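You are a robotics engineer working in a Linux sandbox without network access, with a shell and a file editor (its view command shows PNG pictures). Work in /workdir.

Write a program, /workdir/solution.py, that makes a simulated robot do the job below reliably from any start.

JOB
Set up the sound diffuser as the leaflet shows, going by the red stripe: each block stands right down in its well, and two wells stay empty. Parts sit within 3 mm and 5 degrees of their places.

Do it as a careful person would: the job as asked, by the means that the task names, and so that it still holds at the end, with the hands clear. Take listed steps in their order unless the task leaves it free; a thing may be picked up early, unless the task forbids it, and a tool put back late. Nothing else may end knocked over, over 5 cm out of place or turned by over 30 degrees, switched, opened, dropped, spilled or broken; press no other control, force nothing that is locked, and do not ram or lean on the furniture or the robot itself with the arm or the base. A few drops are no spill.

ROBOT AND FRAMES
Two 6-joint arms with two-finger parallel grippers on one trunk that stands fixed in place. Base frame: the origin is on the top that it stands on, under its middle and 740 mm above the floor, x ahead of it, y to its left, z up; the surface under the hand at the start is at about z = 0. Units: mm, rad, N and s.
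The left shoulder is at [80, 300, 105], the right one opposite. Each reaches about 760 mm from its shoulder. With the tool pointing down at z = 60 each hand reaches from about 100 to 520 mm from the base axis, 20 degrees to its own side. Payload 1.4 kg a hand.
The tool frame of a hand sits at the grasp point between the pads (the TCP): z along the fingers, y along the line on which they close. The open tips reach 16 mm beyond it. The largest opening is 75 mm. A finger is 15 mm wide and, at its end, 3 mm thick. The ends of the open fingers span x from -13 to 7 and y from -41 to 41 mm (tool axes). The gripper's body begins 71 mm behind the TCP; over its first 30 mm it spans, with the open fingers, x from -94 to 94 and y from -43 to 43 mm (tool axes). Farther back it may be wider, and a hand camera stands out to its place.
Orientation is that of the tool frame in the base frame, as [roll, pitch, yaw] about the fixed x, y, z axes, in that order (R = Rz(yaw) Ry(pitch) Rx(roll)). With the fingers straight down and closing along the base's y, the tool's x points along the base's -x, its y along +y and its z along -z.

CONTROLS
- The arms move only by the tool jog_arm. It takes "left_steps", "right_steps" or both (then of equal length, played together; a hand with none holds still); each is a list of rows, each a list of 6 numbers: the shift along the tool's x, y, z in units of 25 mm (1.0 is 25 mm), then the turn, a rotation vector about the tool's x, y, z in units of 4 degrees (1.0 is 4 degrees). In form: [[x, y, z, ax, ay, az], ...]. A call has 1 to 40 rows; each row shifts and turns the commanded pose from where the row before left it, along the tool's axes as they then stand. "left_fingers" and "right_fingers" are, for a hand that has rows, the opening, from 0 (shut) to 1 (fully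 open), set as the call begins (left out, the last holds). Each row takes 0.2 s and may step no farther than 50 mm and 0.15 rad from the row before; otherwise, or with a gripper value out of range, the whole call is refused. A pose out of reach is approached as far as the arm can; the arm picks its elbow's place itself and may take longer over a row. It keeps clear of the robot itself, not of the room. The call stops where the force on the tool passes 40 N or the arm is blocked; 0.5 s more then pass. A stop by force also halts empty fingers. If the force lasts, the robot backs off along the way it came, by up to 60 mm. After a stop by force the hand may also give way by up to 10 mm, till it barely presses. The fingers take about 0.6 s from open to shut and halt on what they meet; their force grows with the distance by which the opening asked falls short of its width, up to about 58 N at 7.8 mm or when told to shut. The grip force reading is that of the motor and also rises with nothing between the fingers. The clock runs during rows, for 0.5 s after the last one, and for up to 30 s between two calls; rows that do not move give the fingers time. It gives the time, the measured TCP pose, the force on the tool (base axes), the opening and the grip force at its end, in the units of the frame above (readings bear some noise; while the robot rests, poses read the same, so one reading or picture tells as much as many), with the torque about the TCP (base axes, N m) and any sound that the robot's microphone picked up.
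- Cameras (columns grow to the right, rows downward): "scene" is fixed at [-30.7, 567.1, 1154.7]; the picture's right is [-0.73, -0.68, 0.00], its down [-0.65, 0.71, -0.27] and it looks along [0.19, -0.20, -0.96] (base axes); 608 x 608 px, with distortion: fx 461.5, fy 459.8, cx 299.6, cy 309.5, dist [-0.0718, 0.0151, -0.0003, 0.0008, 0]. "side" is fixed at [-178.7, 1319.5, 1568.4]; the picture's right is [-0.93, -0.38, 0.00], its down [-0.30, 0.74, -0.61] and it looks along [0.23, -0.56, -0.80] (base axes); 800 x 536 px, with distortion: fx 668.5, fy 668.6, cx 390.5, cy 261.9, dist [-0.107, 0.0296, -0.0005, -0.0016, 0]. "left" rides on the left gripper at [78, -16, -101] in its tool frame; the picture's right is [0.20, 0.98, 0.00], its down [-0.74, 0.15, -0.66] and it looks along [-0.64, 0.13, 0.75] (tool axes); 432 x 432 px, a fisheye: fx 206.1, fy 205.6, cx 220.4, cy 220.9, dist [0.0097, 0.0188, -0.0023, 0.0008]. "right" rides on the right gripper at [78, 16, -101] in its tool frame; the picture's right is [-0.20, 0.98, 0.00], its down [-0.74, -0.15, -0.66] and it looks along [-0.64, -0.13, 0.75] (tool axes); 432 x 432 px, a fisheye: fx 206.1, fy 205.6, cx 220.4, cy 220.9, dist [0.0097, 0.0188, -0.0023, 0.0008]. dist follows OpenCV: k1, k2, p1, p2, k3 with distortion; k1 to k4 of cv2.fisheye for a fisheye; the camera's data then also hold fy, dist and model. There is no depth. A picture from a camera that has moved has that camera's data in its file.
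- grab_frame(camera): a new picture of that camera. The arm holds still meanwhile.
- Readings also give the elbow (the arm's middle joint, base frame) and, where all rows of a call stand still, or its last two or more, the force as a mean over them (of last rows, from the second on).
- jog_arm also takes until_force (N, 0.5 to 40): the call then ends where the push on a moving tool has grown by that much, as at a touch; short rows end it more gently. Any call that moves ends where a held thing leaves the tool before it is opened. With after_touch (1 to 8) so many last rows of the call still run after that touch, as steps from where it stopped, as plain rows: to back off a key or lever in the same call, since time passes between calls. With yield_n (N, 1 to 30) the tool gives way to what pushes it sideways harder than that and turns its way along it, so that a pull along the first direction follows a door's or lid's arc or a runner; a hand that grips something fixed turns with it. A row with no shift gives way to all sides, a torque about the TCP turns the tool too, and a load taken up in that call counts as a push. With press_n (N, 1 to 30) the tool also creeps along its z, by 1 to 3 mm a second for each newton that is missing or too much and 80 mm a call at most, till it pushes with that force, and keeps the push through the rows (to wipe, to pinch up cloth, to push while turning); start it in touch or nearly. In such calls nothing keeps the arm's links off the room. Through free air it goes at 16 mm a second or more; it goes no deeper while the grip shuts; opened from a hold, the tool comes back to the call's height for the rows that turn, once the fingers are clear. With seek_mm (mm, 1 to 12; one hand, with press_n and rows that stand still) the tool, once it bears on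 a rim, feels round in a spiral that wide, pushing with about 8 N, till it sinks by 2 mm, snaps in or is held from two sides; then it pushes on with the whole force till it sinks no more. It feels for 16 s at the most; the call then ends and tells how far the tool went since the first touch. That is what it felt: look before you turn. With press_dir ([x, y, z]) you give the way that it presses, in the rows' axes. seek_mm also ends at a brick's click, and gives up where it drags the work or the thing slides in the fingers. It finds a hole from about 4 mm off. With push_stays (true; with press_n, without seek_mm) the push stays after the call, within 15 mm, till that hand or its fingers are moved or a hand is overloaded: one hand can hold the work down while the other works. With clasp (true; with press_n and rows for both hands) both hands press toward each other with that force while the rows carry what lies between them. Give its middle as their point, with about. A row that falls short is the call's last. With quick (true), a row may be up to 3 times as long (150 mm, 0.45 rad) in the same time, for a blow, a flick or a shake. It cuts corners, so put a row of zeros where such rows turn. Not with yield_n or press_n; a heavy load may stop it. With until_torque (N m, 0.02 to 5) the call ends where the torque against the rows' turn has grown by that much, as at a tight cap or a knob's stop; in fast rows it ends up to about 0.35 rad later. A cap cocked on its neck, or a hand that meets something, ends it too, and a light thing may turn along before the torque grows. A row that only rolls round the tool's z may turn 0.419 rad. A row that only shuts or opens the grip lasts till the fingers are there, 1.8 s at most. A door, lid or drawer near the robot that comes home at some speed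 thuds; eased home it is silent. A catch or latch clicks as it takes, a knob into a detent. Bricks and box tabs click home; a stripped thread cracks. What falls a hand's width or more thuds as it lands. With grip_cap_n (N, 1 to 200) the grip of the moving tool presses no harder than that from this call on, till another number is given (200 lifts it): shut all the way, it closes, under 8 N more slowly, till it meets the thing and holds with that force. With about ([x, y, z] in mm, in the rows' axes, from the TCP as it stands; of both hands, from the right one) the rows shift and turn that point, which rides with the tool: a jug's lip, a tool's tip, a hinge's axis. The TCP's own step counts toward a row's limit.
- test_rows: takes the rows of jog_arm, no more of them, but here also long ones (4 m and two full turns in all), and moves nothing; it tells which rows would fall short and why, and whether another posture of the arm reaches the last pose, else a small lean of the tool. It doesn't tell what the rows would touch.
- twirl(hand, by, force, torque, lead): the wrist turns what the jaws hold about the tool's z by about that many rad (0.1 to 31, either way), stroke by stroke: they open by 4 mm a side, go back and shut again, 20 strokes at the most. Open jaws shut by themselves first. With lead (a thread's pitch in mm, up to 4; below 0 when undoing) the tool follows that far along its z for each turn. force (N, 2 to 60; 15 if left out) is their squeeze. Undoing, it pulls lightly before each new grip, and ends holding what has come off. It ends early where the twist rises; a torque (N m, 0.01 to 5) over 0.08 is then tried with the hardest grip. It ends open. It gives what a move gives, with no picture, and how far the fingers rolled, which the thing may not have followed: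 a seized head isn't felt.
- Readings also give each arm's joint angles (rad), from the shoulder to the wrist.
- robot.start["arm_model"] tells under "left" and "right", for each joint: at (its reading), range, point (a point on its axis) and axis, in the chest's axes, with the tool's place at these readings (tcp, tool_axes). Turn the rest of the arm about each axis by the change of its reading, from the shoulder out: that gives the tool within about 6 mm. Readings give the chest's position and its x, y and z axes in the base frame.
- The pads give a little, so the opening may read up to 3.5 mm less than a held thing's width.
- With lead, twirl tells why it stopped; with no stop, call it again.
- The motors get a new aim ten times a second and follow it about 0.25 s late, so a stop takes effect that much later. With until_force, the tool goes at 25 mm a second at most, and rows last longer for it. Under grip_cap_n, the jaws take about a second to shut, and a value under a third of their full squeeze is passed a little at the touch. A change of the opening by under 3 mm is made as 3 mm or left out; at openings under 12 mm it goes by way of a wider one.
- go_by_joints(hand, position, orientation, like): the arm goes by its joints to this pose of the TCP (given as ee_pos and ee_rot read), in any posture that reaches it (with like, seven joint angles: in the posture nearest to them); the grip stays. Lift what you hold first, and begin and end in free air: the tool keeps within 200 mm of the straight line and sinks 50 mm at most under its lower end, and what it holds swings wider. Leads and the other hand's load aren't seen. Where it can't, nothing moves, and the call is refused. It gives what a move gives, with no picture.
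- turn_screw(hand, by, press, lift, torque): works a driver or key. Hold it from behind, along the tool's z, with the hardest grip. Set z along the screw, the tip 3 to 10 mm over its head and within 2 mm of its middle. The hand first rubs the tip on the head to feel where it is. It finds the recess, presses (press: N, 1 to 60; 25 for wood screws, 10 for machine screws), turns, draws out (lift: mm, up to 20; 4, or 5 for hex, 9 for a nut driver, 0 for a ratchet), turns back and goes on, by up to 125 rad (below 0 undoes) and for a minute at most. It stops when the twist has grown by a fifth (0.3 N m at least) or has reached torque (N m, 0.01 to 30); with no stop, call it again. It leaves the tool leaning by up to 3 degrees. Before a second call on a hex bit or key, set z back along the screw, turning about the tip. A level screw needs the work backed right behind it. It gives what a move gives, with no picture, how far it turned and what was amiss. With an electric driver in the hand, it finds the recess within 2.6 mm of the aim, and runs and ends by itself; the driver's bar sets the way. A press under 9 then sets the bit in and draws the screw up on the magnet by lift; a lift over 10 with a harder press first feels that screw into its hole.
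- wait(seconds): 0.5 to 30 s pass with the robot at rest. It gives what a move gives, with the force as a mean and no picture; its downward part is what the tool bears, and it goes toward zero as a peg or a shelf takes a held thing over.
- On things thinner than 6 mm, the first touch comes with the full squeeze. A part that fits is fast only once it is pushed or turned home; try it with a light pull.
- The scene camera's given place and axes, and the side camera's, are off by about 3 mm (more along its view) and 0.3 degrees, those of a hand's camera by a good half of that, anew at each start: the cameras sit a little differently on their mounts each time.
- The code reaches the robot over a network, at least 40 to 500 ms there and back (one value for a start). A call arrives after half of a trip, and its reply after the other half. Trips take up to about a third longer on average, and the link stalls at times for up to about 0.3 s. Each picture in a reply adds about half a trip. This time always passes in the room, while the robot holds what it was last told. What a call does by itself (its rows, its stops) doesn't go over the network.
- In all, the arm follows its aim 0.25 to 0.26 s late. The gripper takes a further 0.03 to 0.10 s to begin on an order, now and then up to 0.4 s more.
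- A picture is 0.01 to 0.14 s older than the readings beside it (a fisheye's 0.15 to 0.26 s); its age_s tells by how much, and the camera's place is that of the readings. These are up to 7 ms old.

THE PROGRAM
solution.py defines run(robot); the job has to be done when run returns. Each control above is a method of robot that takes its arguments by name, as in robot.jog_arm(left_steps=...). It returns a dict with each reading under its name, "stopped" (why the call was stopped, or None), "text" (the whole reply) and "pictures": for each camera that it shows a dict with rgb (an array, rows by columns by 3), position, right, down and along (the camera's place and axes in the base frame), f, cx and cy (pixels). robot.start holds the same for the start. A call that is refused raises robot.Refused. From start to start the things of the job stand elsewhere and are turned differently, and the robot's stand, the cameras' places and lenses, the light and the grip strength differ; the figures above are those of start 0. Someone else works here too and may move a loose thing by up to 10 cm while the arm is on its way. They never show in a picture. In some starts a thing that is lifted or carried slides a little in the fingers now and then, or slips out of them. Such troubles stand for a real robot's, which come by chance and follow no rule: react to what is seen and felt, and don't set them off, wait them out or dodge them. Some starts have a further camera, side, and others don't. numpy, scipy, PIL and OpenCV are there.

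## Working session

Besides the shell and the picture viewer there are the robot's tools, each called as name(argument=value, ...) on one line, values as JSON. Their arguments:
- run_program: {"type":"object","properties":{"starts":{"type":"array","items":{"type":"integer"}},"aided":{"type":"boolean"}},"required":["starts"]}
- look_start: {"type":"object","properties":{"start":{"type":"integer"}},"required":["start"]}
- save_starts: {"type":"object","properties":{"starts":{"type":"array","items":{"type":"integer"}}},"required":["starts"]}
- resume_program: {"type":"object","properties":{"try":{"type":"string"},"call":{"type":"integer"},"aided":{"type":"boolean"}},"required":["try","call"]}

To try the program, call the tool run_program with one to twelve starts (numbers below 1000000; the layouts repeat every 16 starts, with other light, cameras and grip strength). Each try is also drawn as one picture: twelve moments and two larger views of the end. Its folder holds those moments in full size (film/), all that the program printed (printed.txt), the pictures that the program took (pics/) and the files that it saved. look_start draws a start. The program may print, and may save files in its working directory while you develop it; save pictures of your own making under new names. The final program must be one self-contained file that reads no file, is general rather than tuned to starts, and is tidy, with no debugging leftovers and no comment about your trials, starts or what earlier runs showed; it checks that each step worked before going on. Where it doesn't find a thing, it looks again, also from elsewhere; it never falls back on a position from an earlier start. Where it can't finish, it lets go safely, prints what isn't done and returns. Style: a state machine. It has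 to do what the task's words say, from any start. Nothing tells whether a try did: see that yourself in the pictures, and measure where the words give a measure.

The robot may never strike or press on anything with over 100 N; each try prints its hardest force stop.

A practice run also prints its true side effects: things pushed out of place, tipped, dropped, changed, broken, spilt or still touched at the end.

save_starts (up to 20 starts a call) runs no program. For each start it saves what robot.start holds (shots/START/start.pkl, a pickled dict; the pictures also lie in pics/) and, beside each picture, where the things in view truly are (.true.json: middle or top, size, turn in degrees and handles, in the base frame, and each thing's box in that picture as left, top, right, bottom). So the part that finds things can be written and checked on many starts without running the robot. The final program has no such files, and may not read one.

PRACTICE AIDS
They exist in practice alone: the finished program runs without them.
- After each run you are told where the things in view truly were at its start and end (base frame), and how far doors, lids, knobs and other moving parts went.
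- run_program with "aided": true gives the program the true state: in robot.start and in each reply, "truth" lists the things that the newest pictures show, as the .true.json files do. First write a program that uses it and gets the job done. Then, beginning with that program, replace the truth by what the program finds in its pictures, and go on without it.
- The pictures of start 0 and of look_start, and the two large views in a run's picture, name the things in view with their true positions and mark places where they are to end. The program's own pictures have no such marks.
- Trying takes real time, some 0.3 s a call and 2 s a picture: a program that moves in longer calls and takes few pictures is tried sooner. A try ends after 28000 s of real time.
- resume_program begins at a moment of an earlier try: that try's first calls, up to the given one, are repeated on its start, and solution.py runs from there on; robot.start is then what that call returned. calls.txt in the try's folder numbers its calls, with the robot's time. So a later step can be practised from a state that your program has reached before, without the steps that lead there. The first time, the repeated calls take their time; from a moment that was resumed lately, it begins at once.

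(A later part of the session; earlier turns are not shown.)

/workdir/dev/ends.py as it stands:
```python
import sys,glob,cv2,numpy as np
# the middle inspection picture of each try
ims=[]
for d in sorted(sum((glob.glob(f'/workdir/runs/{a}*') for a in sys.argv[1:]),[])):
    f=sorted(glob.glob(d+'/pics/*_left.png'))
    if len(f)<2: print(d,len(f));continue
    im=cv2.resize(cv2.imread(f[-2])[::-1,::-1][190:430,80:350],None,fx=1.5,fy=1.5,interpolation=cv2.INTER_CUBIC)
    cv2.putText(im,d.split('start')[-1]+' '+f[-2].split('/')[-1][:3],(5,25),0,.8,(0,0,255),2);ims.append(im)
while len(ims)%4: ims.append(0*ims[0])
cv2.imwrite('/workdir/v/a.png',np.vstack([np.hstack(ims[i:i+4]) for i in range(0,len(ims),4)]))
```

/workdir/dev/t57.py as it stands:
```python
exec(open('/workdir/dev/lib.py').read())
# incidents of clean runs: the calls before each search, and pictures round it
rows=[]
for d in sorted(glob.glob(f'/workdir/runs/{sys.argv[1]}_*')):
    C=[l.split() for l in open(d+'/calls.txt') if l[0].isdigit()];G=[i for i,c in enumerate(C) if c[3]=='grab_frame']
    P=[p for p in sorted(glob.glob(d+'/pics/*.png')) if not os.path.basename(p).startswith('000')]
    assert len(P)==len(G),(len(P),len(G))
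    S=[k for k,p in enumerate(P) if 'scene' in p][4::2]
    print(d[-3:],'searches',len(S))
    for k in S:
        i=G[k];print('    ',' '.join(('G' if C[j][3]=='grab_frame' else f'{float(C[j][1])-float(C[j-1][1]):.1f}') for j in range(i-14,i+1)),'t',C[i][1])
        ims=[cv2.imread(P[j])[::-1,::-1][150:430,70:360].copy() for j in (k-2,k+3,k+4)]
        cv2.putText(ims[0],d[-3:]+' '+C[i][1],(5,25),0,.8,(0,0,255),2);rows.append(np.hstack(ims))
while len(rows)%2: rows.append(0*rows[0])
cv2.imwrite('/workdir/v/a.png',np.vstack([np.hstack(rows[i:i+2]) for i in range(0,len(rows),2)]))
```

View /workdir/v/a.png

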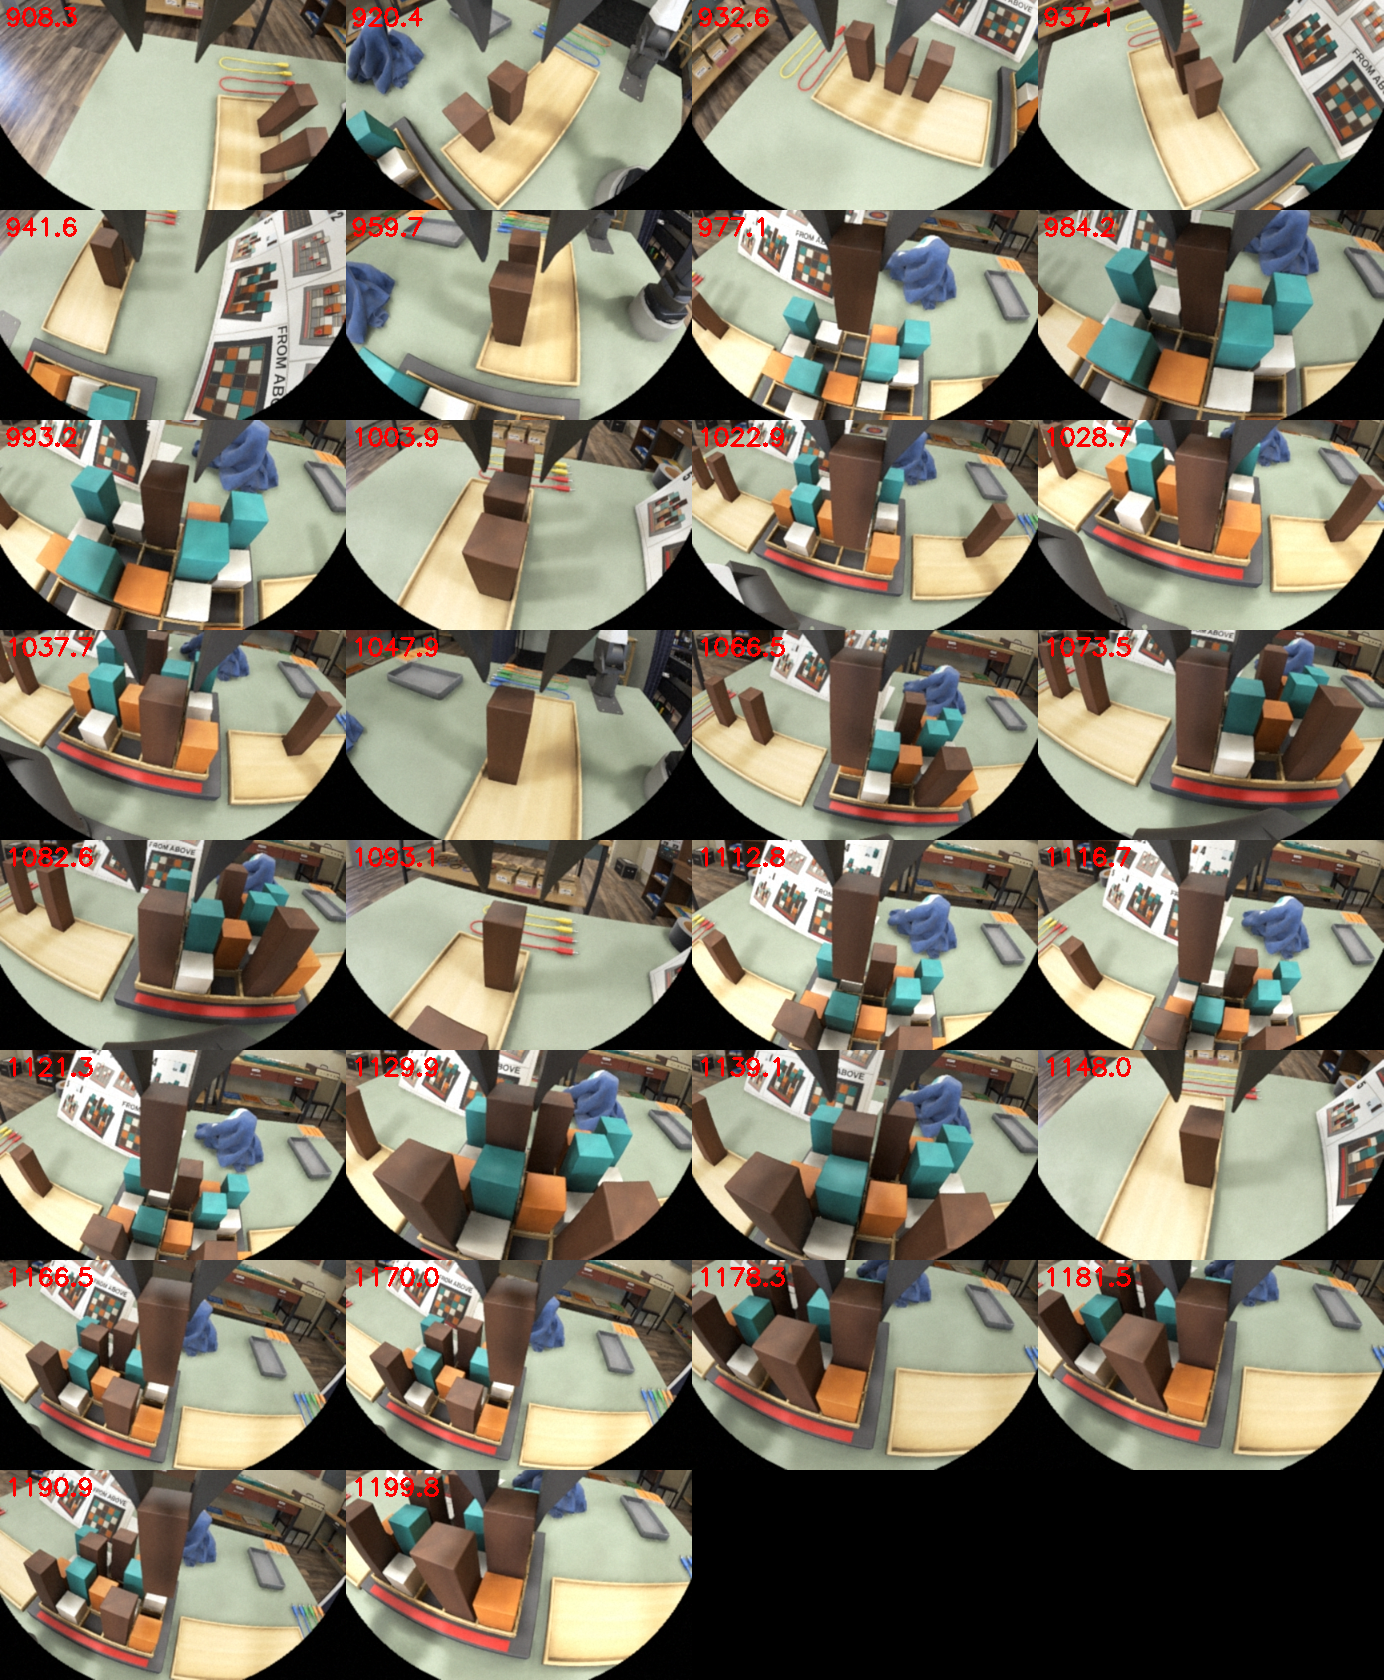

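run_program(starts=[148,149,150,151,152,153,154,155,156,157,158,159], aided=false)

```text
start 148: the program ran to its end; ended at 1137 s after 378 calls; force stops 0; side effects: none; picture: runs/029_start148/film.png
truly, at the start (base frame, mm): diffuser frame middle [260.0, 260.0, 20.0], turned -90.0 degrees; short block middle [181.0, 499.0, 28.0], turned -95.0 degrees; short block middle [181.0, 88.0, 28.0], turned -88.0 degrees; short block middle [181.0, 566.0, 28.0], turned -92.0 degrees; short block middle [181.0, -180.0, 28.0], turned -85.0 degrees; short block middle [181.0, -113.0, 28.0], turned -89.0 degrees; medium block middle [181.0, 432.0, 40.0], turned -93.0 degrees; medium block middle [181.0, 633.0, 40.0], turned -86.0 degrees; medium block middle [181.0, 700.0, 40.0], turned -90.0 degrees; medium block middle [181.0, 21.0, 40.0], turned -94.0 degrees; long block middle [181.0, -46.0, 53.0], turned -87.0 degrees; long block middle [251.0, 466.0, 53.0], turned -91.0 degrees; long block middle [251.0, -146.0, 53.0], turned -95.0 degrees; long block middle [251.0, -79.0, 53.0], turned -88.0 degrees; extra long block middle [251.0, 600.0, 65.0], turned -92.0 degrees; extra long block middle [251.0, 667.0, 65.0], turned -85.0 degrees
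truly, at the end (base frame, mm): diffuser frame middle [260.0, 260.0, 20.0], turned -90.0 degrees; short block middle [199.0, 301.0, 48.0], turned 180.0 degrees; short block middle [280.0, 178.0, 48.0], turned 90.0 degrees; short block middle [280.0, 342.0, 48.0], turned 90.0 degrees; short block middle [240.0, 219.0, 48.0], turned 0.0 degrees; short block middle [321.0, 301.0, 48.0], turned 0.0 degrees; medium block middle [239.0, 260.0, 60.0], turned 90.0 degrees; medium block middle [198.0, 178.0, 60.0], turned 0.0 degrees; medium block middle [239.0, 342.0, 60.0], turned 90.0 degrees; medium block middle [321.0, 219.0, 60.0], turned -90.0 degrees; long block middle [322.0, 178.0, 73.0], turned 1.0 degrees; long block middle [280.0, 219.0, 73.0], turned -179.0 degrees; long block middle [321.0, 342.0, 73.0], turned 0.0 degrees; long block middle [239.0, 301.0, 73.0], turned 90.0 degrees; extra long block middle [239.0, 178.0, 85.0], turned 180.0 degrees; extra long block middle [281.0, 301.0, 85.0], turned -179.0 degrees
Done: all 18 blocks stand in their wells.

start 149: the program ran to its end; ended at 1473 s after 477 calls; force stops 0; side effects: none; picture: runs/029_start149/film.png
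truly, at the start (base frame, mm): diffuser frame middle [260.0, 260.0, 20.0], turned -90.0 degrees; short block middle [181.0, 499.0, 28.0], turned -95.0 degrees; short block middle [181.0, 88.0, 28.0], turned -88.0 degrees; short block middle [181.0, 566.0, 28.0], turned -92.0 degrees; short block middle [181.0, -180.0, 28.0], turned -85.0 degrees; short block middle [181.0, -113.0, 28.0], turned -89.0 degrees; medium block middle [181.0, 432.0, 40.0], turned -93.0 degrees; medium block middle [181.0, 633.0, 40.0], turned -86.0 degrees; medium block middle [181.0, 700.0, 40.0], turned -90.0 degrees; medium block middle [181.0, 21.0, 40.0], turned -94.0 degrees; long block middle [181.0, -46.0, 53.0], turned -87.0 degrees; long block middle [251.0, 466.0, 53.0], turned -91.0 degrees; long block middle [251.0, -146.0, 53.0], turned -95.0 degrees; long block middle [251.0, -79.0, 53.0], turned -88.0 degrees; extra long block middle [251.0, 600.0, 65.0], turned -92.0 degrees; extra long block middle [251.0, 667.0, 65.0], turned -85.0 degrees
truly, at the end (base frame, mm): diffuser frame middle [260.0, 260.0, 20.0], turned -90.0 degrees; short block middle [198.0, 301.0, 48.0], turned 91.0 degrees; short block middle [239.0, 219.0, 48.0], turned 90.0 degrees; short block middle [280.0, 178.0, 48.0], turned 90.0 degrees; short block middle [322.0, 301.0, 48.0], turned 0.0 degrees; short block middle [280.0, 342.0, 48.0], turned 0.0 degrees; medium block middle [199.0, 178.0, 60.0], turned -180.0 degrees; medium block middle [239.0, 342.0, 60.0], turned 90.0 degrees; medium block middle [321.0, 219.0, 60.0], turned 90.0 degrees; medium block middle [239.0, 260.0, 60.0], turned 0.0 degrees; long block middle [322.0, 342.0, 73.0], turned -1.0 degrees; long block middle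 [281.0, 219.0, 73.0], turned -180.0 degrees; long block middle [322.0, 178.0, 73.0], turned -90.0 degrees; long block middle [239.0, 301.0, 73.0], turned -90.0 degrees; extra long block middle [240.0, 178.0, 85.0], turned -89.0 degrees; extra long block middle [280.0, 301.0, 85.0], turned -179.0 degrees
Done: all 18 blocks stand in their wells.

start 150: the program ran to its end; ended at 1093 s after 367 calls; force stops 0; side effects: none; picture: runs/029_start150/film.png
truly, at the start (base frame, mm): diffuser frame middle [260.0, 260.0, 20.0], turned -90.0 degrees; short block middle [184.0, 500.0, 28.0], turned -96.0 degrees; short block middle [181.0, 88.0, 28.0], turned -88.0 degrees; short block middle [185.0, 567.0, 28.0], turned -93.0 degrees; short block middle [181.0, -180.0, 28.0], turned -85.0 degrees; short block middle [181.0, -113.0, 28.0], turned -89.0 degrees; medium block middle [183.0, 433.0, 40.0], turned -94.0 degrees; medium block middle [186.0, 634.0, 40.0], turned -87.0 degrees; medium block middle [187.0, 701.0, 40.0], turned -91.0 degrees; medium block middle [181.0, 21.0, 40.0], turned -94.0 degrees; long block middle [181.0, -46.0, 53.0], turned -87.0 degrees; long block middle [253.0, 466.0, 53.0], turned -92.0 degrees; long block middle [251.0, -146.0, 53.0], turned -95.0 degrees; long block middle [251.0, -79.0, 53.0], turned -88.0 degrees; extra long block middle [255.0, 600.0, 65.0], turned -93.0 degrees; extra long block middle [256.0, 667.0, 65.0], turned -86.0 degrees
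truly, at the end (base frame, mm): diffuser frame middle [260.0, 260.0, 20.0], turned -90.0 degrees; short block middle [198.0, 301.0, 48.0], turned 180.0 degrees; short block middle [280.0, 178.0, 48.0], turned 90.0 degrees; short block middle [281.0, 342.0, 48.0], turned 90.0 degrees; short block middle [239.0, 219.0, 48.0], turned 0.0 degrees; short block middle [322.0, 301.0, 48.0], turned 0.0 degrees; medium block middle [321.0, 219.0, 60.0], turned -90.0 degrees; medium block middle [239.0, 342.0, 60.0], turned 90.0 degrees; medium block middle [199.0, 178.0, 60.0], turned 0.0 degrees; medium block middle [239.0, 260.0, 60.0], turned 180.0 degrees; long block middle [240.0, 301.0, 73.0], turned -180.0 degrees; long block middle [281.0, 219.0, 73.0], turned 180.0 degrees; long block middle [321.0, 342.0, 73.0], turned 0.0 degrees; long block middle [322.0, 178.0, 73.0], turned -90.0 degrees; extra long block middle [240.0, 178.0, 85.0], turned -180.0 degrees; extra long block middle [199.0, 342.0, 85.0], turned -179.0 degrees
Done: all 18 blocks stand in their wells.

start 151: the program ran to its end; ended at 1202 s after 381 calls; force stops 0; side effects: none; picture: runs/029_start151/film.png
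truly, at the start (base frame, mm): diffuser frame middle [260.0, 260.0, 20.0], turned -90.0 degrees; short block middle [181.0, 499.0, 28.0], turned -95.0 degrees; short block middle [181.0, 88.0, 28.0], turned -88.0 degrees; short block middle [181.0, 566.0, 28.0], turned -92.0 degrees; short block middle [181.0, -180.0, 28.0], turned -85.0 degrees; short block middle [181.0, -113.0, 28.0], turned -89.0 degrees; medium block middle [181.0, 432.0, 40.0], turned -93.0 degrees; medium block middle [181.0, 633.0, 40.0], turned -86.0 degrees; medium block middle [181.0, 700.0, 40.0], turned -90.0 degrees; medium block middle [181.0, 21.0, 40.0], turned -94.0 degrees; long block middle [181.0, -46.0, 53.0], turned -87.0 degrees; long block middle [251.0, 466.0, 53.0], turned -91.0 degrees; long block middle [251.0, -146.0, 53.0], turned -95.0 degrees; long block middle [251.0, -79.0, 53.0], turned -88.0 degrees; extra long block middle [251.0, 600.0, 65.0], turned -92.0 degrees; extra long block middle [251.0, 667.0, 65.0], turned -85.0 degrees
truly, at the end (base frame, mm): diffuser frame middle [260.0, 260.0, 20.0], turned -90.0 degrees; short block middle [198.0, 301.0, 48.0], turned 90.0 degrees; short block middle [280.0, 342.0, 48.0], turned 90.0 degrees; short block middle [280.0, 178.0, 48.0], turned 90.0 degrees; short block middle [240.0, 219.0, 48.0], turned 0.0 degrees; short block middle [321.0, 301.0, 48.0], turned 0.0 degrees; medium block middle [321.0, 219.0, 60.0], turned -180.0 degrees; medium block middle [198.0, 178.0, 60.0], turned 0.0 degrees; medium block middle [239.0, 342.0, 60.0], turned 90.0 degrees; medium block middle [240.0, 260.0, 60.0], turned 0.0 degrees; long block middle [239.0, 301.0, 73.0], turned 91.0 degrees; long block middle [281.0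, 219.0, 73.0], turned -180.0 degrees; long block middle [322.0, 178.0, 73.0], turned -90.0 degrees; long block middle [321.0, 342.0, 73.0], turned 0.0 degrees; extra long block middle [239.0, 178.0, 85.0], turned 180.0 degrees; extra long block middle [280.0, 301.0, 85.0], turned -180.0 degrees
Done: all 18 blocks stand in their wells.

start 152: the program ran to its end; ended at 1192 s after 365 calls; force stops 0; side effects: none; picture: runs/029_start152/film.png
truly, at the start (base frame, mm): diffuser frame middle [256.0, 261.0, 20.0], turned -89.0 degrees; short block middle [181.0, 499.0, 28.0], turned -95.0 degrees; short block middle [181.0, 88.0, 28.0], turned -88.0 degrees; short block middle [181.0, 566.0, 28.0], turned -92.0 degrees; short block middle [181.0, -180.0, 28.0], turned -85.0 degrees; short block middle [181.0, -113.0, 28.0], turned -89.0 degrees; medium block middle [181.0, 432.0, 40.0], turned -93.0 degrees; medium block middle [181.0, 633.0, 40.0], turned -86.0 degrees; medium block middle [181.0, 700.0, 40.0], turned -90.0 degrees; medium block middle [181.0, 21.0, 40.0], turned -94.0 degrees; long block middle [181.0, -46.0, 53.0], turned -87.0 degrees; long block middle [251.0, 466.0, 53.0], turned -91.0 degrees; long block middle [251.0, -146.0, 53.0], turned -95.0 degrees; long block middle [251.0, -79.0, 53.0], turned -88.0 degrees; extra long block middle [251.0, 600.0, 65.0], turned -92.0 degrees; extra long block middle [251.0, 667.0, 65.0], turned -85.0 degrees
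truly, at the end (base frame, mm): diffuser frame middle [256.0, 261.0, 20.0], turned -89.0 degrees; short block middle [194.0, 301.0, 48.0], turned 1.0 degrees; short block middle [279.0, 180.0, 48.0], turned 91.0 degrees; short block middle [275.0, 344.0, 48.0], turned 91.0 degrees; short block middle [237.0, 219.0, 48.0], turned 1.0 degrees; short block middle [318.0, 304.0, 48.0], turned 1.0 degrees; medium block middle [236.0, 261.0, 60.0], turned 91.0 degrees; medium block middle [196.0, 178.0, 60.0], turned 1.0 degrees; medium block middle [234.0, 343.0, 60.0], turned 91.0 degrees; medium block middle [319.0, 221.0, 60.0], turned -89.0 degrees; long block middle [235.0, 302.0, 73.0], turned 91.0 degrees; long block middle [278.0, 220.0, 73.0], turned -179.0 degrees; long block middle [317.0, 344.0, 73.0], turned 1.0 degrees; long block middle [319.0, 180.0, 73.0], turned -89.0 degrees; extra long block middle [237.0, 178.0, 85.0], turned -179.0 degrees; extra long block middle [276.0, 303.0, 85.0], turned -179.0 degrees
Done: all 18 blocks stand in their wells.

start 153: the program ran to its end; ended at 1152 s after 367 calls; force stops 0; side effects: none; picture: runs/029_start153/film.png
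truly, at the start (base frame, mm): diffuser frame middle [260.0, 260.0, 20.0], turned -90.0 degrees; short block middle [181.0, 499.0, 28.0], turned -95.0 degrees; short block middle [181.0, 88.0, 28.0], turned -88.0 degrees; short block middle [181.0, 566.0, 28.0], turned -92.0 degrees; short block middle [181.0, -180.0, 28.0], turned -85.0 degrees; short block middle [181.0, -113.0, 28.0], turned -89.0 degrees; medium block middle [181.0, 432.0, 40.0], turned -93.0 degrees; medium block middle [181.0, 633.0, 40.0], turned -86.0 degrees; medium block middle [181.0, 700.0, 40.0], turned -90.0 degrees; medium block middle [181.0, 21.0, 40.0], turned -94.0 degrees; long block middle [181.0, -46.0, 53.0], turned -87.0 degrees; long block middle [251.0, 466.0, 53.0], turned -91.0 degrees; long block middle [251.0, -146.0, 53.0], turned -95.0 degrees; long block middle [251.0, -79.0, 53.0], turned -88.0 degrees; extra long block middle [251.0, 600.0, 65.0], turned -92.0 degrees; extra long block middle [251.0, 667.0, 65.0], turned -85.0 degrees
truly, at the end (base frame, mm): diffuser frame middle [260.0, 260.0, 20.0], turned -90.0 degrees; short block middle [199.0, 301.0, 48.0], turned 90.0 degrees; short block middle [321.0, 301.0, 48.0], turned 0.0 degrees; short block middle [281.0, 342.0, 48.0], turned 90.0 degrees; short block middle [239.0, 219.0, 48.0], turned 0.0 degrees; short block middle [280.0, 178.0, 48.0], turned 0.0 degrees; medium block middle [239.0, 342.0, 60.0], turned -179.0 degrees; medium block middle [322.0, 219.0, 60.0], turned 90.0 degrees; medium block middle [199.0, 178.0, 60.0], turned 90.0 degrees; medium block middle [239.0, 260.0, 60.0], turned 0.0 degrees; long block middle [240.0, 301.0, 73.0], turned -180.0 degrees; long block middle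 [322.0, 178.0, 73.0], turned 90.0 degrees; long block middle [280.0, 219.0, 73.0], turned -1.0 degrees; long block middle [321.0, 342.0, 73.0], turned 0.0 degrees; extra long block middle [240.0, 178.0, 85.0], turned 180.0 degrees; extra long block middle [199.0, 342.0, 85.0], turned -179.0 degrees
Done: all 18 blocks stand in their wells.

start 154: the program ran to its end; ended at 1210 s after 424 calls; force stops 0; side effects: none; picture: runs/029_start154/film.png
truly, at the start (base frame, mm): diffuser frame middle [260.0, 260.0, 20.0], turned -90.0 degrees; short block middle [181.0, 499.0, 28.0], turned -95.0 degrees; short block middle [181.0, 88.0, 28.0], turned -88.0 degrees; short block middle [181.0, 566.0, 28.0], turned -92.0 degrees; short block middle [181.0, -180.0, 28.0], turned -85.0 degrees; short block middle [181.0, -113.0, 28.0], turned -89.0 degrees; medium block middle [181.0, 432.0, 40.0], turned -93.0 degrees; medium block middle [181.0, 633.0, 40.0], turned -86.0 degrees; medium block middle [181.0, 700.0, 40.0], turned -90.0 degrees; medium block middle [181.0, 21.0, 40.0], turned -94.0 degrees; long block middle [181.0, -46.0, 53.0], turned -87.0 degrees; long block middle [251.0, 466.0, 53.0], turned -91.0 degrees; long block middle [251.0, -146.0, 53.0], turned -95.0 degrees; long block middle [251.0, -79.0, 53.0], turned -88.0 degrees; extra long block middle [251.0, 600.0, 65.0], turned -92.0 degrees; extra long block middle [251.0, 667.0, 65.0], turned -85.0 degrees
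truly, at the end (base frame, mm): diffuser frame middle [260.0, 260.0, 20.0], turned -90.0 degrees; short block middle [198.0, 301.0, 48.0], turned 90.0 degrees; short block middle [240.0, 219.0, 48.0], turned -89.0 degrees; short block middle [281.0, 342.0, 48.0], turned -90.0 degrees; short block middle [321.0, 301.0, 48.0], turned 0.0 degrees; short block middle [281.0, 178.0, 48.0], turned 0.0 degrees; medium block middle [240.0, 342.0, 60.0], turned 180.0 degrees; medium block middle [240.0, 260.0, 60.0], turned 0.0 degrees; medium block middle [198.0, 178.0, 60.0], turned 90.0 degrees; medium block middle [322.0, 219.0, 60.0], turned -90.0 degrees; long block middle [239.0, 301.0, 73.0], turned -90.0 degrees; long block middle [322.0, 178.0, 73.0], turned 90.0 degrees; long block middle [280.0, 219.0, 73.0], turned 0.0 degrees; long block middle [322.0, 342.0, 73.0], turned 0.0 degrees; extra long block middle [199.0, 342.0, 85.0], turned 180.0 degrees; extra long block middle [281.0, 301.0, 85.0], turned -180.0 degrees
Done: all 18 blocks stand in their wells.

start 155: the program ran to its end; ended at 1219 s after 393 calls; force stops 0; side effects: none; picture: runs/029_start155/film.png
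truly, at the start (base frame, mm): diffuser frame middle [260.0, 260.0, 20.0], turned -90.0 degrees; short block middle [181.0, 499.0, 28.0], turned -95.0 degrees; short block middle [181.0, 88.0, 28.0], turned -88.0 degrees; short block middle [181.0, 566.0, 28.0], turned -92.0 degrees; short block middle [181.0, -180.0, 28.0], turned -85.0 degrees; short block middle [181.0, -113.0, 28.0], turned -89.0 degrees; medium block middle [181.0, 432.0, 40.0], turned -93.0 degrees; medium block middle [181.0, 633.0, 40.0], turned -86.0 degrees; medium block middle [181.0, 700.0, 40.0], turned -90.0 degrees; medium block middle [181.0, 21.0, 40.0], turned -94.0 degrees; long block middle [181.0, -46.0, 53.0], turned -87.0 degrees; long block middle [251.0, 466.0, 53.0], turned -91.0 degrees; long block middle [251.0, -146.0, 53.0], turned -95.0 degrees; long block middle [251.0, -79.0, 53.0], turned -88.0 degrees; extra long block middle [251.0, 600.0, 65.0], turned -92.0 degrees; extra long block middle [251.0, 667.0, 65.0], turned -85.0 degrees
truly, at the end (base frame, mm): diffuser frame middle [260.0, 260.0, 20.0], turned -90.0 degrees; short block middle [198.0, 301.0, 48.0], turned 90.0 degrees; short block middle [280.0, 178.0, 48.0], turned 90.0 degrees; short block middle [240.0, 219.0, 48.0], turned 89.0 degrees; short block middle [321.0, 301.0, 48.0], turned 0.0 degrees; short block middle [281.0, 342.0, 48.0], turned 90.0 degrees; medium block middle [321.0, 219.0, 60.0], turned -90.0 degrees; medium block middle [198.0, 178.0, 60.0], turned -1.0 degrees; medium block middle [240.0, 342.0, 60.0], turned 89.0 degrees; medium block middle [239.0, 260.0, 60.0], turned -90.0 degrees; long block middle [239.0, 301.0, 73.0], turned -180.0 degrees; long block middle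 [280.0, 219.0, 73.0], turned 180.0 degrees; long block middle [321.0, 178.0, 73.0], turned -90.0 degrees; long block middle [321.0, 342.0, 73.0], turned 0.0 degrees; extra long block middle [239.0, 178.0, 85.0], turned 180.0 degrees; extra long block middle [280.0, 301.0, 85.0], turned -179.0 degrees
Done: all 18 blocks stand in their wells.

start 156: the program ran to its end; ended at 1286 s after 419 calls; force stops 0; side effects: none; picture: runs/029_start156/film.png
truly, at the start (base frame, mm): diffuser frame middle [260.0, 260.0, 20.0], turned -90.0 degrees; short block middle [173.0, 499.0, 28.0], turned -93.0 degrees; short block middle [181.0, 88.0, 28.0], turned -88.0 degrees; short block middle [171.0, 566.0, 28.0], turned -90.0 degrees; short block middle [181.0, -180.0, 28.0], turned -85.0 degrees; short block middle [181.0, -113.0, 28.0], turned -89.0 degrees; medium block middle [175.0, 432.0, 40.0], turned -91.0 degrees; medium block middle [168.0, 633.0, 40.0], turned -84.0 degrees; medium block middle [166.0, 700.0, 40.0], turned -88.0 degrees; medium block middle [181.0, 21.0, 40.0], turned -94.0 degrees; long block middle [181.0, -46.0, 53.0], turned -87.0 degrees; long block middle [244.0, 468.0, 53.0], turned -89.0 degrees; long block middle [251.0, -146.0, 53.0], turned -95.0 degrees; long block middle [251.0, -79.0, 53.0], turned -88.0 degrees; extra long block middle [239.0, 602.0, 65.0], turned -90.0 degrees; extra long block middle [237.0, 668.0, 65.0], turned -83.0 degrees
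truly, at the end (base frame, mm): diffuser frame middle [260.0, 260.0, 20.0], turned -90.0 degrees; short block middle [280.0, 178.0, 48.0], turned 90.0 degrees; short block middle [281.0, 342.0, 48.0], turned 90.0 degrees; short block middle [321.0, 301.0, 48.0], turned 90.0 degrees; short block middle [239.0, 219.0, 48.0], turned 0.0 degrees; short block middle [199.0, 301.0, 48.0], turned 180.0 degrees; medium block middle [239.0, 260.0, 60.0], turned 90.0 degrees; medium block middle [198.0, 178.0, 60.0], turned 0.0 degrees; medium block middle [239.0, 342.0, 60.0], turned 90.0 degrees; medium block middle [322.0, 219.0, 60.0], turned 90.0 degrees; long block middle [322.0, 178.0, 73.0], turned 0.0 degrees; long block middle [280.0, 219.0, 73.0], turned -180.0 degrees; long block middle [321.0, 342.0, 73.0], turned 0.0 degrees; long block middle [239.0, 301.0, 73.0], turned 91.0 degrees; extra long block middle [240.0, 178.0, 85.0], turned -179.0 degrees; extra long block middle [280.0, 301.0, 85.0], turned -179.0 degrees
Done: all 18 blocks stand in their wells.

start 157: the program ran to its end; ended at 1102 s after 371 calls; force stops 0; side effects: none; picture: runs/029_start157/film.png
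truly, at the start (base frame, mm): diffuser frame middle [260.0, 260.0, 20.0], turned -90.0 degrees; short block middle [181.0, 499.0, 28.0], turned -95.0 degrees; short block middle [181.0, 88.0, 28.0], turned -88.0 degrees; short block middle [181.0, 566.0, 28.0], turned -92.0 degrees; short block middle [181.0, -180.0, 28.0], turned -85.0 degrees; short block middle [181.0, -113.0, 28.0], turned -89.0 degrees; medium block middle [181.0, 432.0, 40.0], turned -93.0 degrees; medium block middle [181.0, 633.0, 40.0], turned -86.0 degrees; medium block middle [181.0, 700.0, 40.0], turned -90.0 degrees; medium block middle [181.0, 21.0, 40.0], turned -94.0 degrees; long block middle [181.0, -46.0, 53.0], turned -87.0 degrees; long block middle [251.0, 466.0, 53.0], turned -91.0 degrees; long block middle [251.0, -146.0, 53.0], turned -95.0 degrees; long block middle [251.0, -79.0, 53.0], turned -88.0 degrees; extra long block middle [251.0, 600.0, 65.0], turned -92.0 degrees; extra long block middle [251.0, 667.0, 65.0], turned -85.0 degrees
truly, at the end (base frame, mm): diffuser frame middle [260.0, 260.0, 20.0], turned -90.0 degrees; short block middle [281.0, 178.0, 48.0], turned 90.0 degrees; short block middle [280.0, 342.0, 48.0], turned 90.0 degrees; short block middle [199.0, 301.0, 48.0], turned 180.0 degrees; short block middle [240.0, 219.0, 48.0], turned 0.0 degrees; short block middle [322.0, 301.0, 48.0], turned 0.0 degrees; medium block middle [240.0, 260.0, 60.0], turned 90.0 degrees; medium block middle [199.0, 178.0, 60.0], turned 0.0 degrees; medium block middle [239.0, 342.0, 60.0], turned 90.0 degrees; medium block middle [322.0, 219.0, 60.0], turned -90.0 degrees; long block middle [239.0, 301.0, 73.0], turned 0.0 degrees; long block middle [322.0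, 178.0, 73.0], turned 90.0 degrees; long block middle [322.0, 342.0, 73.0], turned 0.0 degrees; long block middle [280.0, 219.0, 73.0], turned 0.0 degrees; extra long block middle [239.0, 178.0, 85.0], turned -180.0 degrees; extra long block middle [281.0, 301.0, 85.0], turned -179.0 degrees
Done: all 18 blocks stand in their wells.

start 158: the program ran to its end; ended at 1132 s after 379 calls; force stops 0; side effects: none; picture: runs/029_start158/film.png
truly, at the start (base frame, mm): diffuser frame middle [260.0, 260.0, 20.0], turned -90.0 degrees; short block middle [151.0, 504.0, 28.0], turned -97.0 degrees; short block middle [181.0, 88.0, 28.0], turned -88.0 degrees; short block middle [153.0, 571.0, 28.0], turned -94.0 degrees; short block middle [181.0, -180.0, 28.0], turned -85.0 degrees; short block middle [181.0, -113.0, 28.0], turned -89.0 degrees; medium block middle [149.0, 437.0, 40.0], turned -95.0 degrees; medium block middle [155.0, 638.0, 40.0], turned -88.0 degrees; medium block middle [157.0, 705.0, 40.0], turned -92.0 degrees; medium block middle [181.0, 21.0, 40.0], turned -94.0 degrees; long block middle [181.0, -46.0, 53.0], turned -87.0 degrees; long block middle [220.0, 469.0, 53.0], turned -93.0 degrees; long block middle [251.0, -146.0, 53.0], turned -95.0 degrees; long block middle [251.0, -79.0, 53.0], turned -88.0 degrees; extra long block middle [224.0, 603.0, 65.0], turned -94.0 degrees; extra long block middle [226.0, 670.0, 65.0], turned -87.0 degrees
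truly, at the end (base frame, mm): diffuser frame middle [260.0, 260.0, 20.0], turned -90.0 degrees; short block middle [280.0, 178.0, 48.0], turned 90.0 degrees; short block middle [199.0, 301.0, 48.0], turned 90.0 degrees; short block middle [281.0, 342.0, 48.0], turned 180.0 degrees; short block middle [240.0, 219.0, 48.0], turned 0.0 degrees; short block middle [321.0, 301.0, 48.0], turned 0.0 degrees; medium block middle [321.0, 219.0, 60.0], turned -90.0 degrees; medium block middle [239.0, 342.0, 60.0], turned 90.0 degrees; medium block middle [199.0, 178.0, 60.0], turned -1.0 degrees; medium block middle [240.0, 260.0, 60.0], turned -90.0 degrees; long block middle [322.0, 178.0, 73.0], turned 180.0 degrees; long block middle [239.0, 301.0, 73.0], turned -180.0 degrees; long block middle [281.0, 219.0, 73.0], turned 0.0 degrees; long block middle [322.0, 342.0, 73.0], turned 0.0 degrees; extra long block middle [239.0, 178.0, 85.0], turned -180.0 degrees; extra long block middle [281.0, 301.0, 85.0], turned -180.0 degrees
Done: all 18 blocks stand in their wells.

start 159: the program ran to its end; ended at 1113 s after 379 calls; force stops 0; side effects: none; picture: runs/029_start159/film.png
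truly, at the start (base frame, mm): diffuser frame middle [260.0, 260.0, 20.0], turned -90.0 degrees; short block middle [170.0, 500.0, 28.0], turned -95.0 degrees; short block middle [181.0, 88.0, 28.0], turned -88.0 degrees; short block middle [170.0, 567.0, 28.0], turned -92.0 degrees; short block middle [181.0, -180.0, 28.0], turned -85.0 degrees; short block middle [181.0, -113.0, 28.0], turned -89.0 degrees; medium block middle [171.0, 433.0, 40.0], turned -93.0 degrees; medium block middle [170.0, 634.0, 40.0], turned -86.0 degrees; medium block middle [170.0, 701.0, 40.0], turned -90.0 degrees; medium block middle [181.0, 21.0, 40.0], turned -94.0 degrees; long block middle [181.0, -46.0, 53.0], turned -87.0 degrees; long block middle [241.0, 466.0, 53.0], turned -91.0 degrees; long block middle [251.0, -146.0, 53.0], turned -95.0 degrees; long block middle [251.0, -79.0, 53.0], turned -88.0 degrees; extra long block middle [240.0, 600.0, 65.0], turned -92.0 degrees; extra long block middle [240.0, 667.0, 65.0], turned -85.0 degrees
truly, at the end (base frame, mm): diffuser frame middle [260.0, 260.0, 20.0], turned -90.0 degrees; short block middle [198.0, 301.0, 48.0], turned 90.0 degrees; short block middle [280.0, 178.0, 48.0], turned 90.0 degrees; short block middle [281.0, 342.0, 48.0], turned 180.0 degrees; short block middle [240.0, 219.0, 48.0], turned 0.0 degrees; short block middle [322.0, 301.0, 48.0], turned 0.0 degrees; medium block middle [322.0, 219.0, 60.0], turned -180.0 degrees; medium block middle [198.0, 178.0, 60.0], turned 0.0 degrees; medium block middle [239.0, 342.0, 60.0], turned 90.0 degrees; medium block middle [239.0, 260.0, 60.0], turned 0.0 degrees; long block middle [240.0, 301.0, 73.0], turned -1.0 degrees; long block middle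 [280.0, 219.0, 73.0], turned 180.0 degrees; long block middle [321.0, 342.0, 73.0], turned -1.0 degrees; long block middle [321.0, 178.0, 73.0], turned -90.0 degrees; extra long block middle [199.0, 219.0, 85.0], turned 180.0 degrees; extra long block middle [281.0, 301.0, 85.0], turned -180.0 degrees
Done: all 18 blocks stand in their wells.
```

```bash
cd /workdir && md5sum solution.py runs/029_start148/solution.py runs/028_start128/solution.py && python3 dev/t57.py 029 && cp v/a.png v/b.png && python3 dev/ends.py 028 029
```

```text
7d7f2dd3489ea9072a1b5d7297e54a52  solution.py
7d7f2dd3489ea9072a1b5d7297e54a52  runs/029_start148/solution.py
7d7f2dd3489ea9072a1b5d7297e54a52  runs/028_start128/solution.py
148 searches 0
149 searches 4
     5.3 G 2.1 3.6 G 4.6 1.6 3.5 G 2.6 6.4 G 6.9 G G t 610.7
     1.5 3.6 G 2.6 7.5 G 3.6 1.6 3.5 1.6 2.7 1.8 4.9 G G t 1108.5
     G 4.6 G 7.9 8.9 2.7 G 3.7 3.9 1.6 2.5 1.7 4.3 G G t 1181.3
     4.5 1.6 3.5 G 2.2 5.4 G 3.7 3.9 1.6 2.0 1.7 6.4 G G t 1353.5
150 searches 0
151 searches 0
152 searches 0
153 searches 0
154 searches 2
     4.2 1.4 3.4 G 2.1 5.7 G 3.5 3.8 1.4 1.7 1.5 4.0 G G t 772.7
     4.5 1.4 3.4 G 3.0 7.5 G 3.4 3.8 1.4 2.5 1.6 4.8 G G t 919.5
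155 searches 1
     3.9 1.6 9.0 1.5 G 1.9 3.5 G 4.7 1.3 3.5 G 8.1 G G t 708.0
156 searches 1
     4.2 G 3.5 G 4.4 1.3 3.4 G 3.1 8.7 1.0 G 5.6 G G t 284.3
157 searches 0
158 searches 0
159 searches 0
```

View /workdir/v/a.png

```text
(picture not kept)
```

View /workdir/v/b.png

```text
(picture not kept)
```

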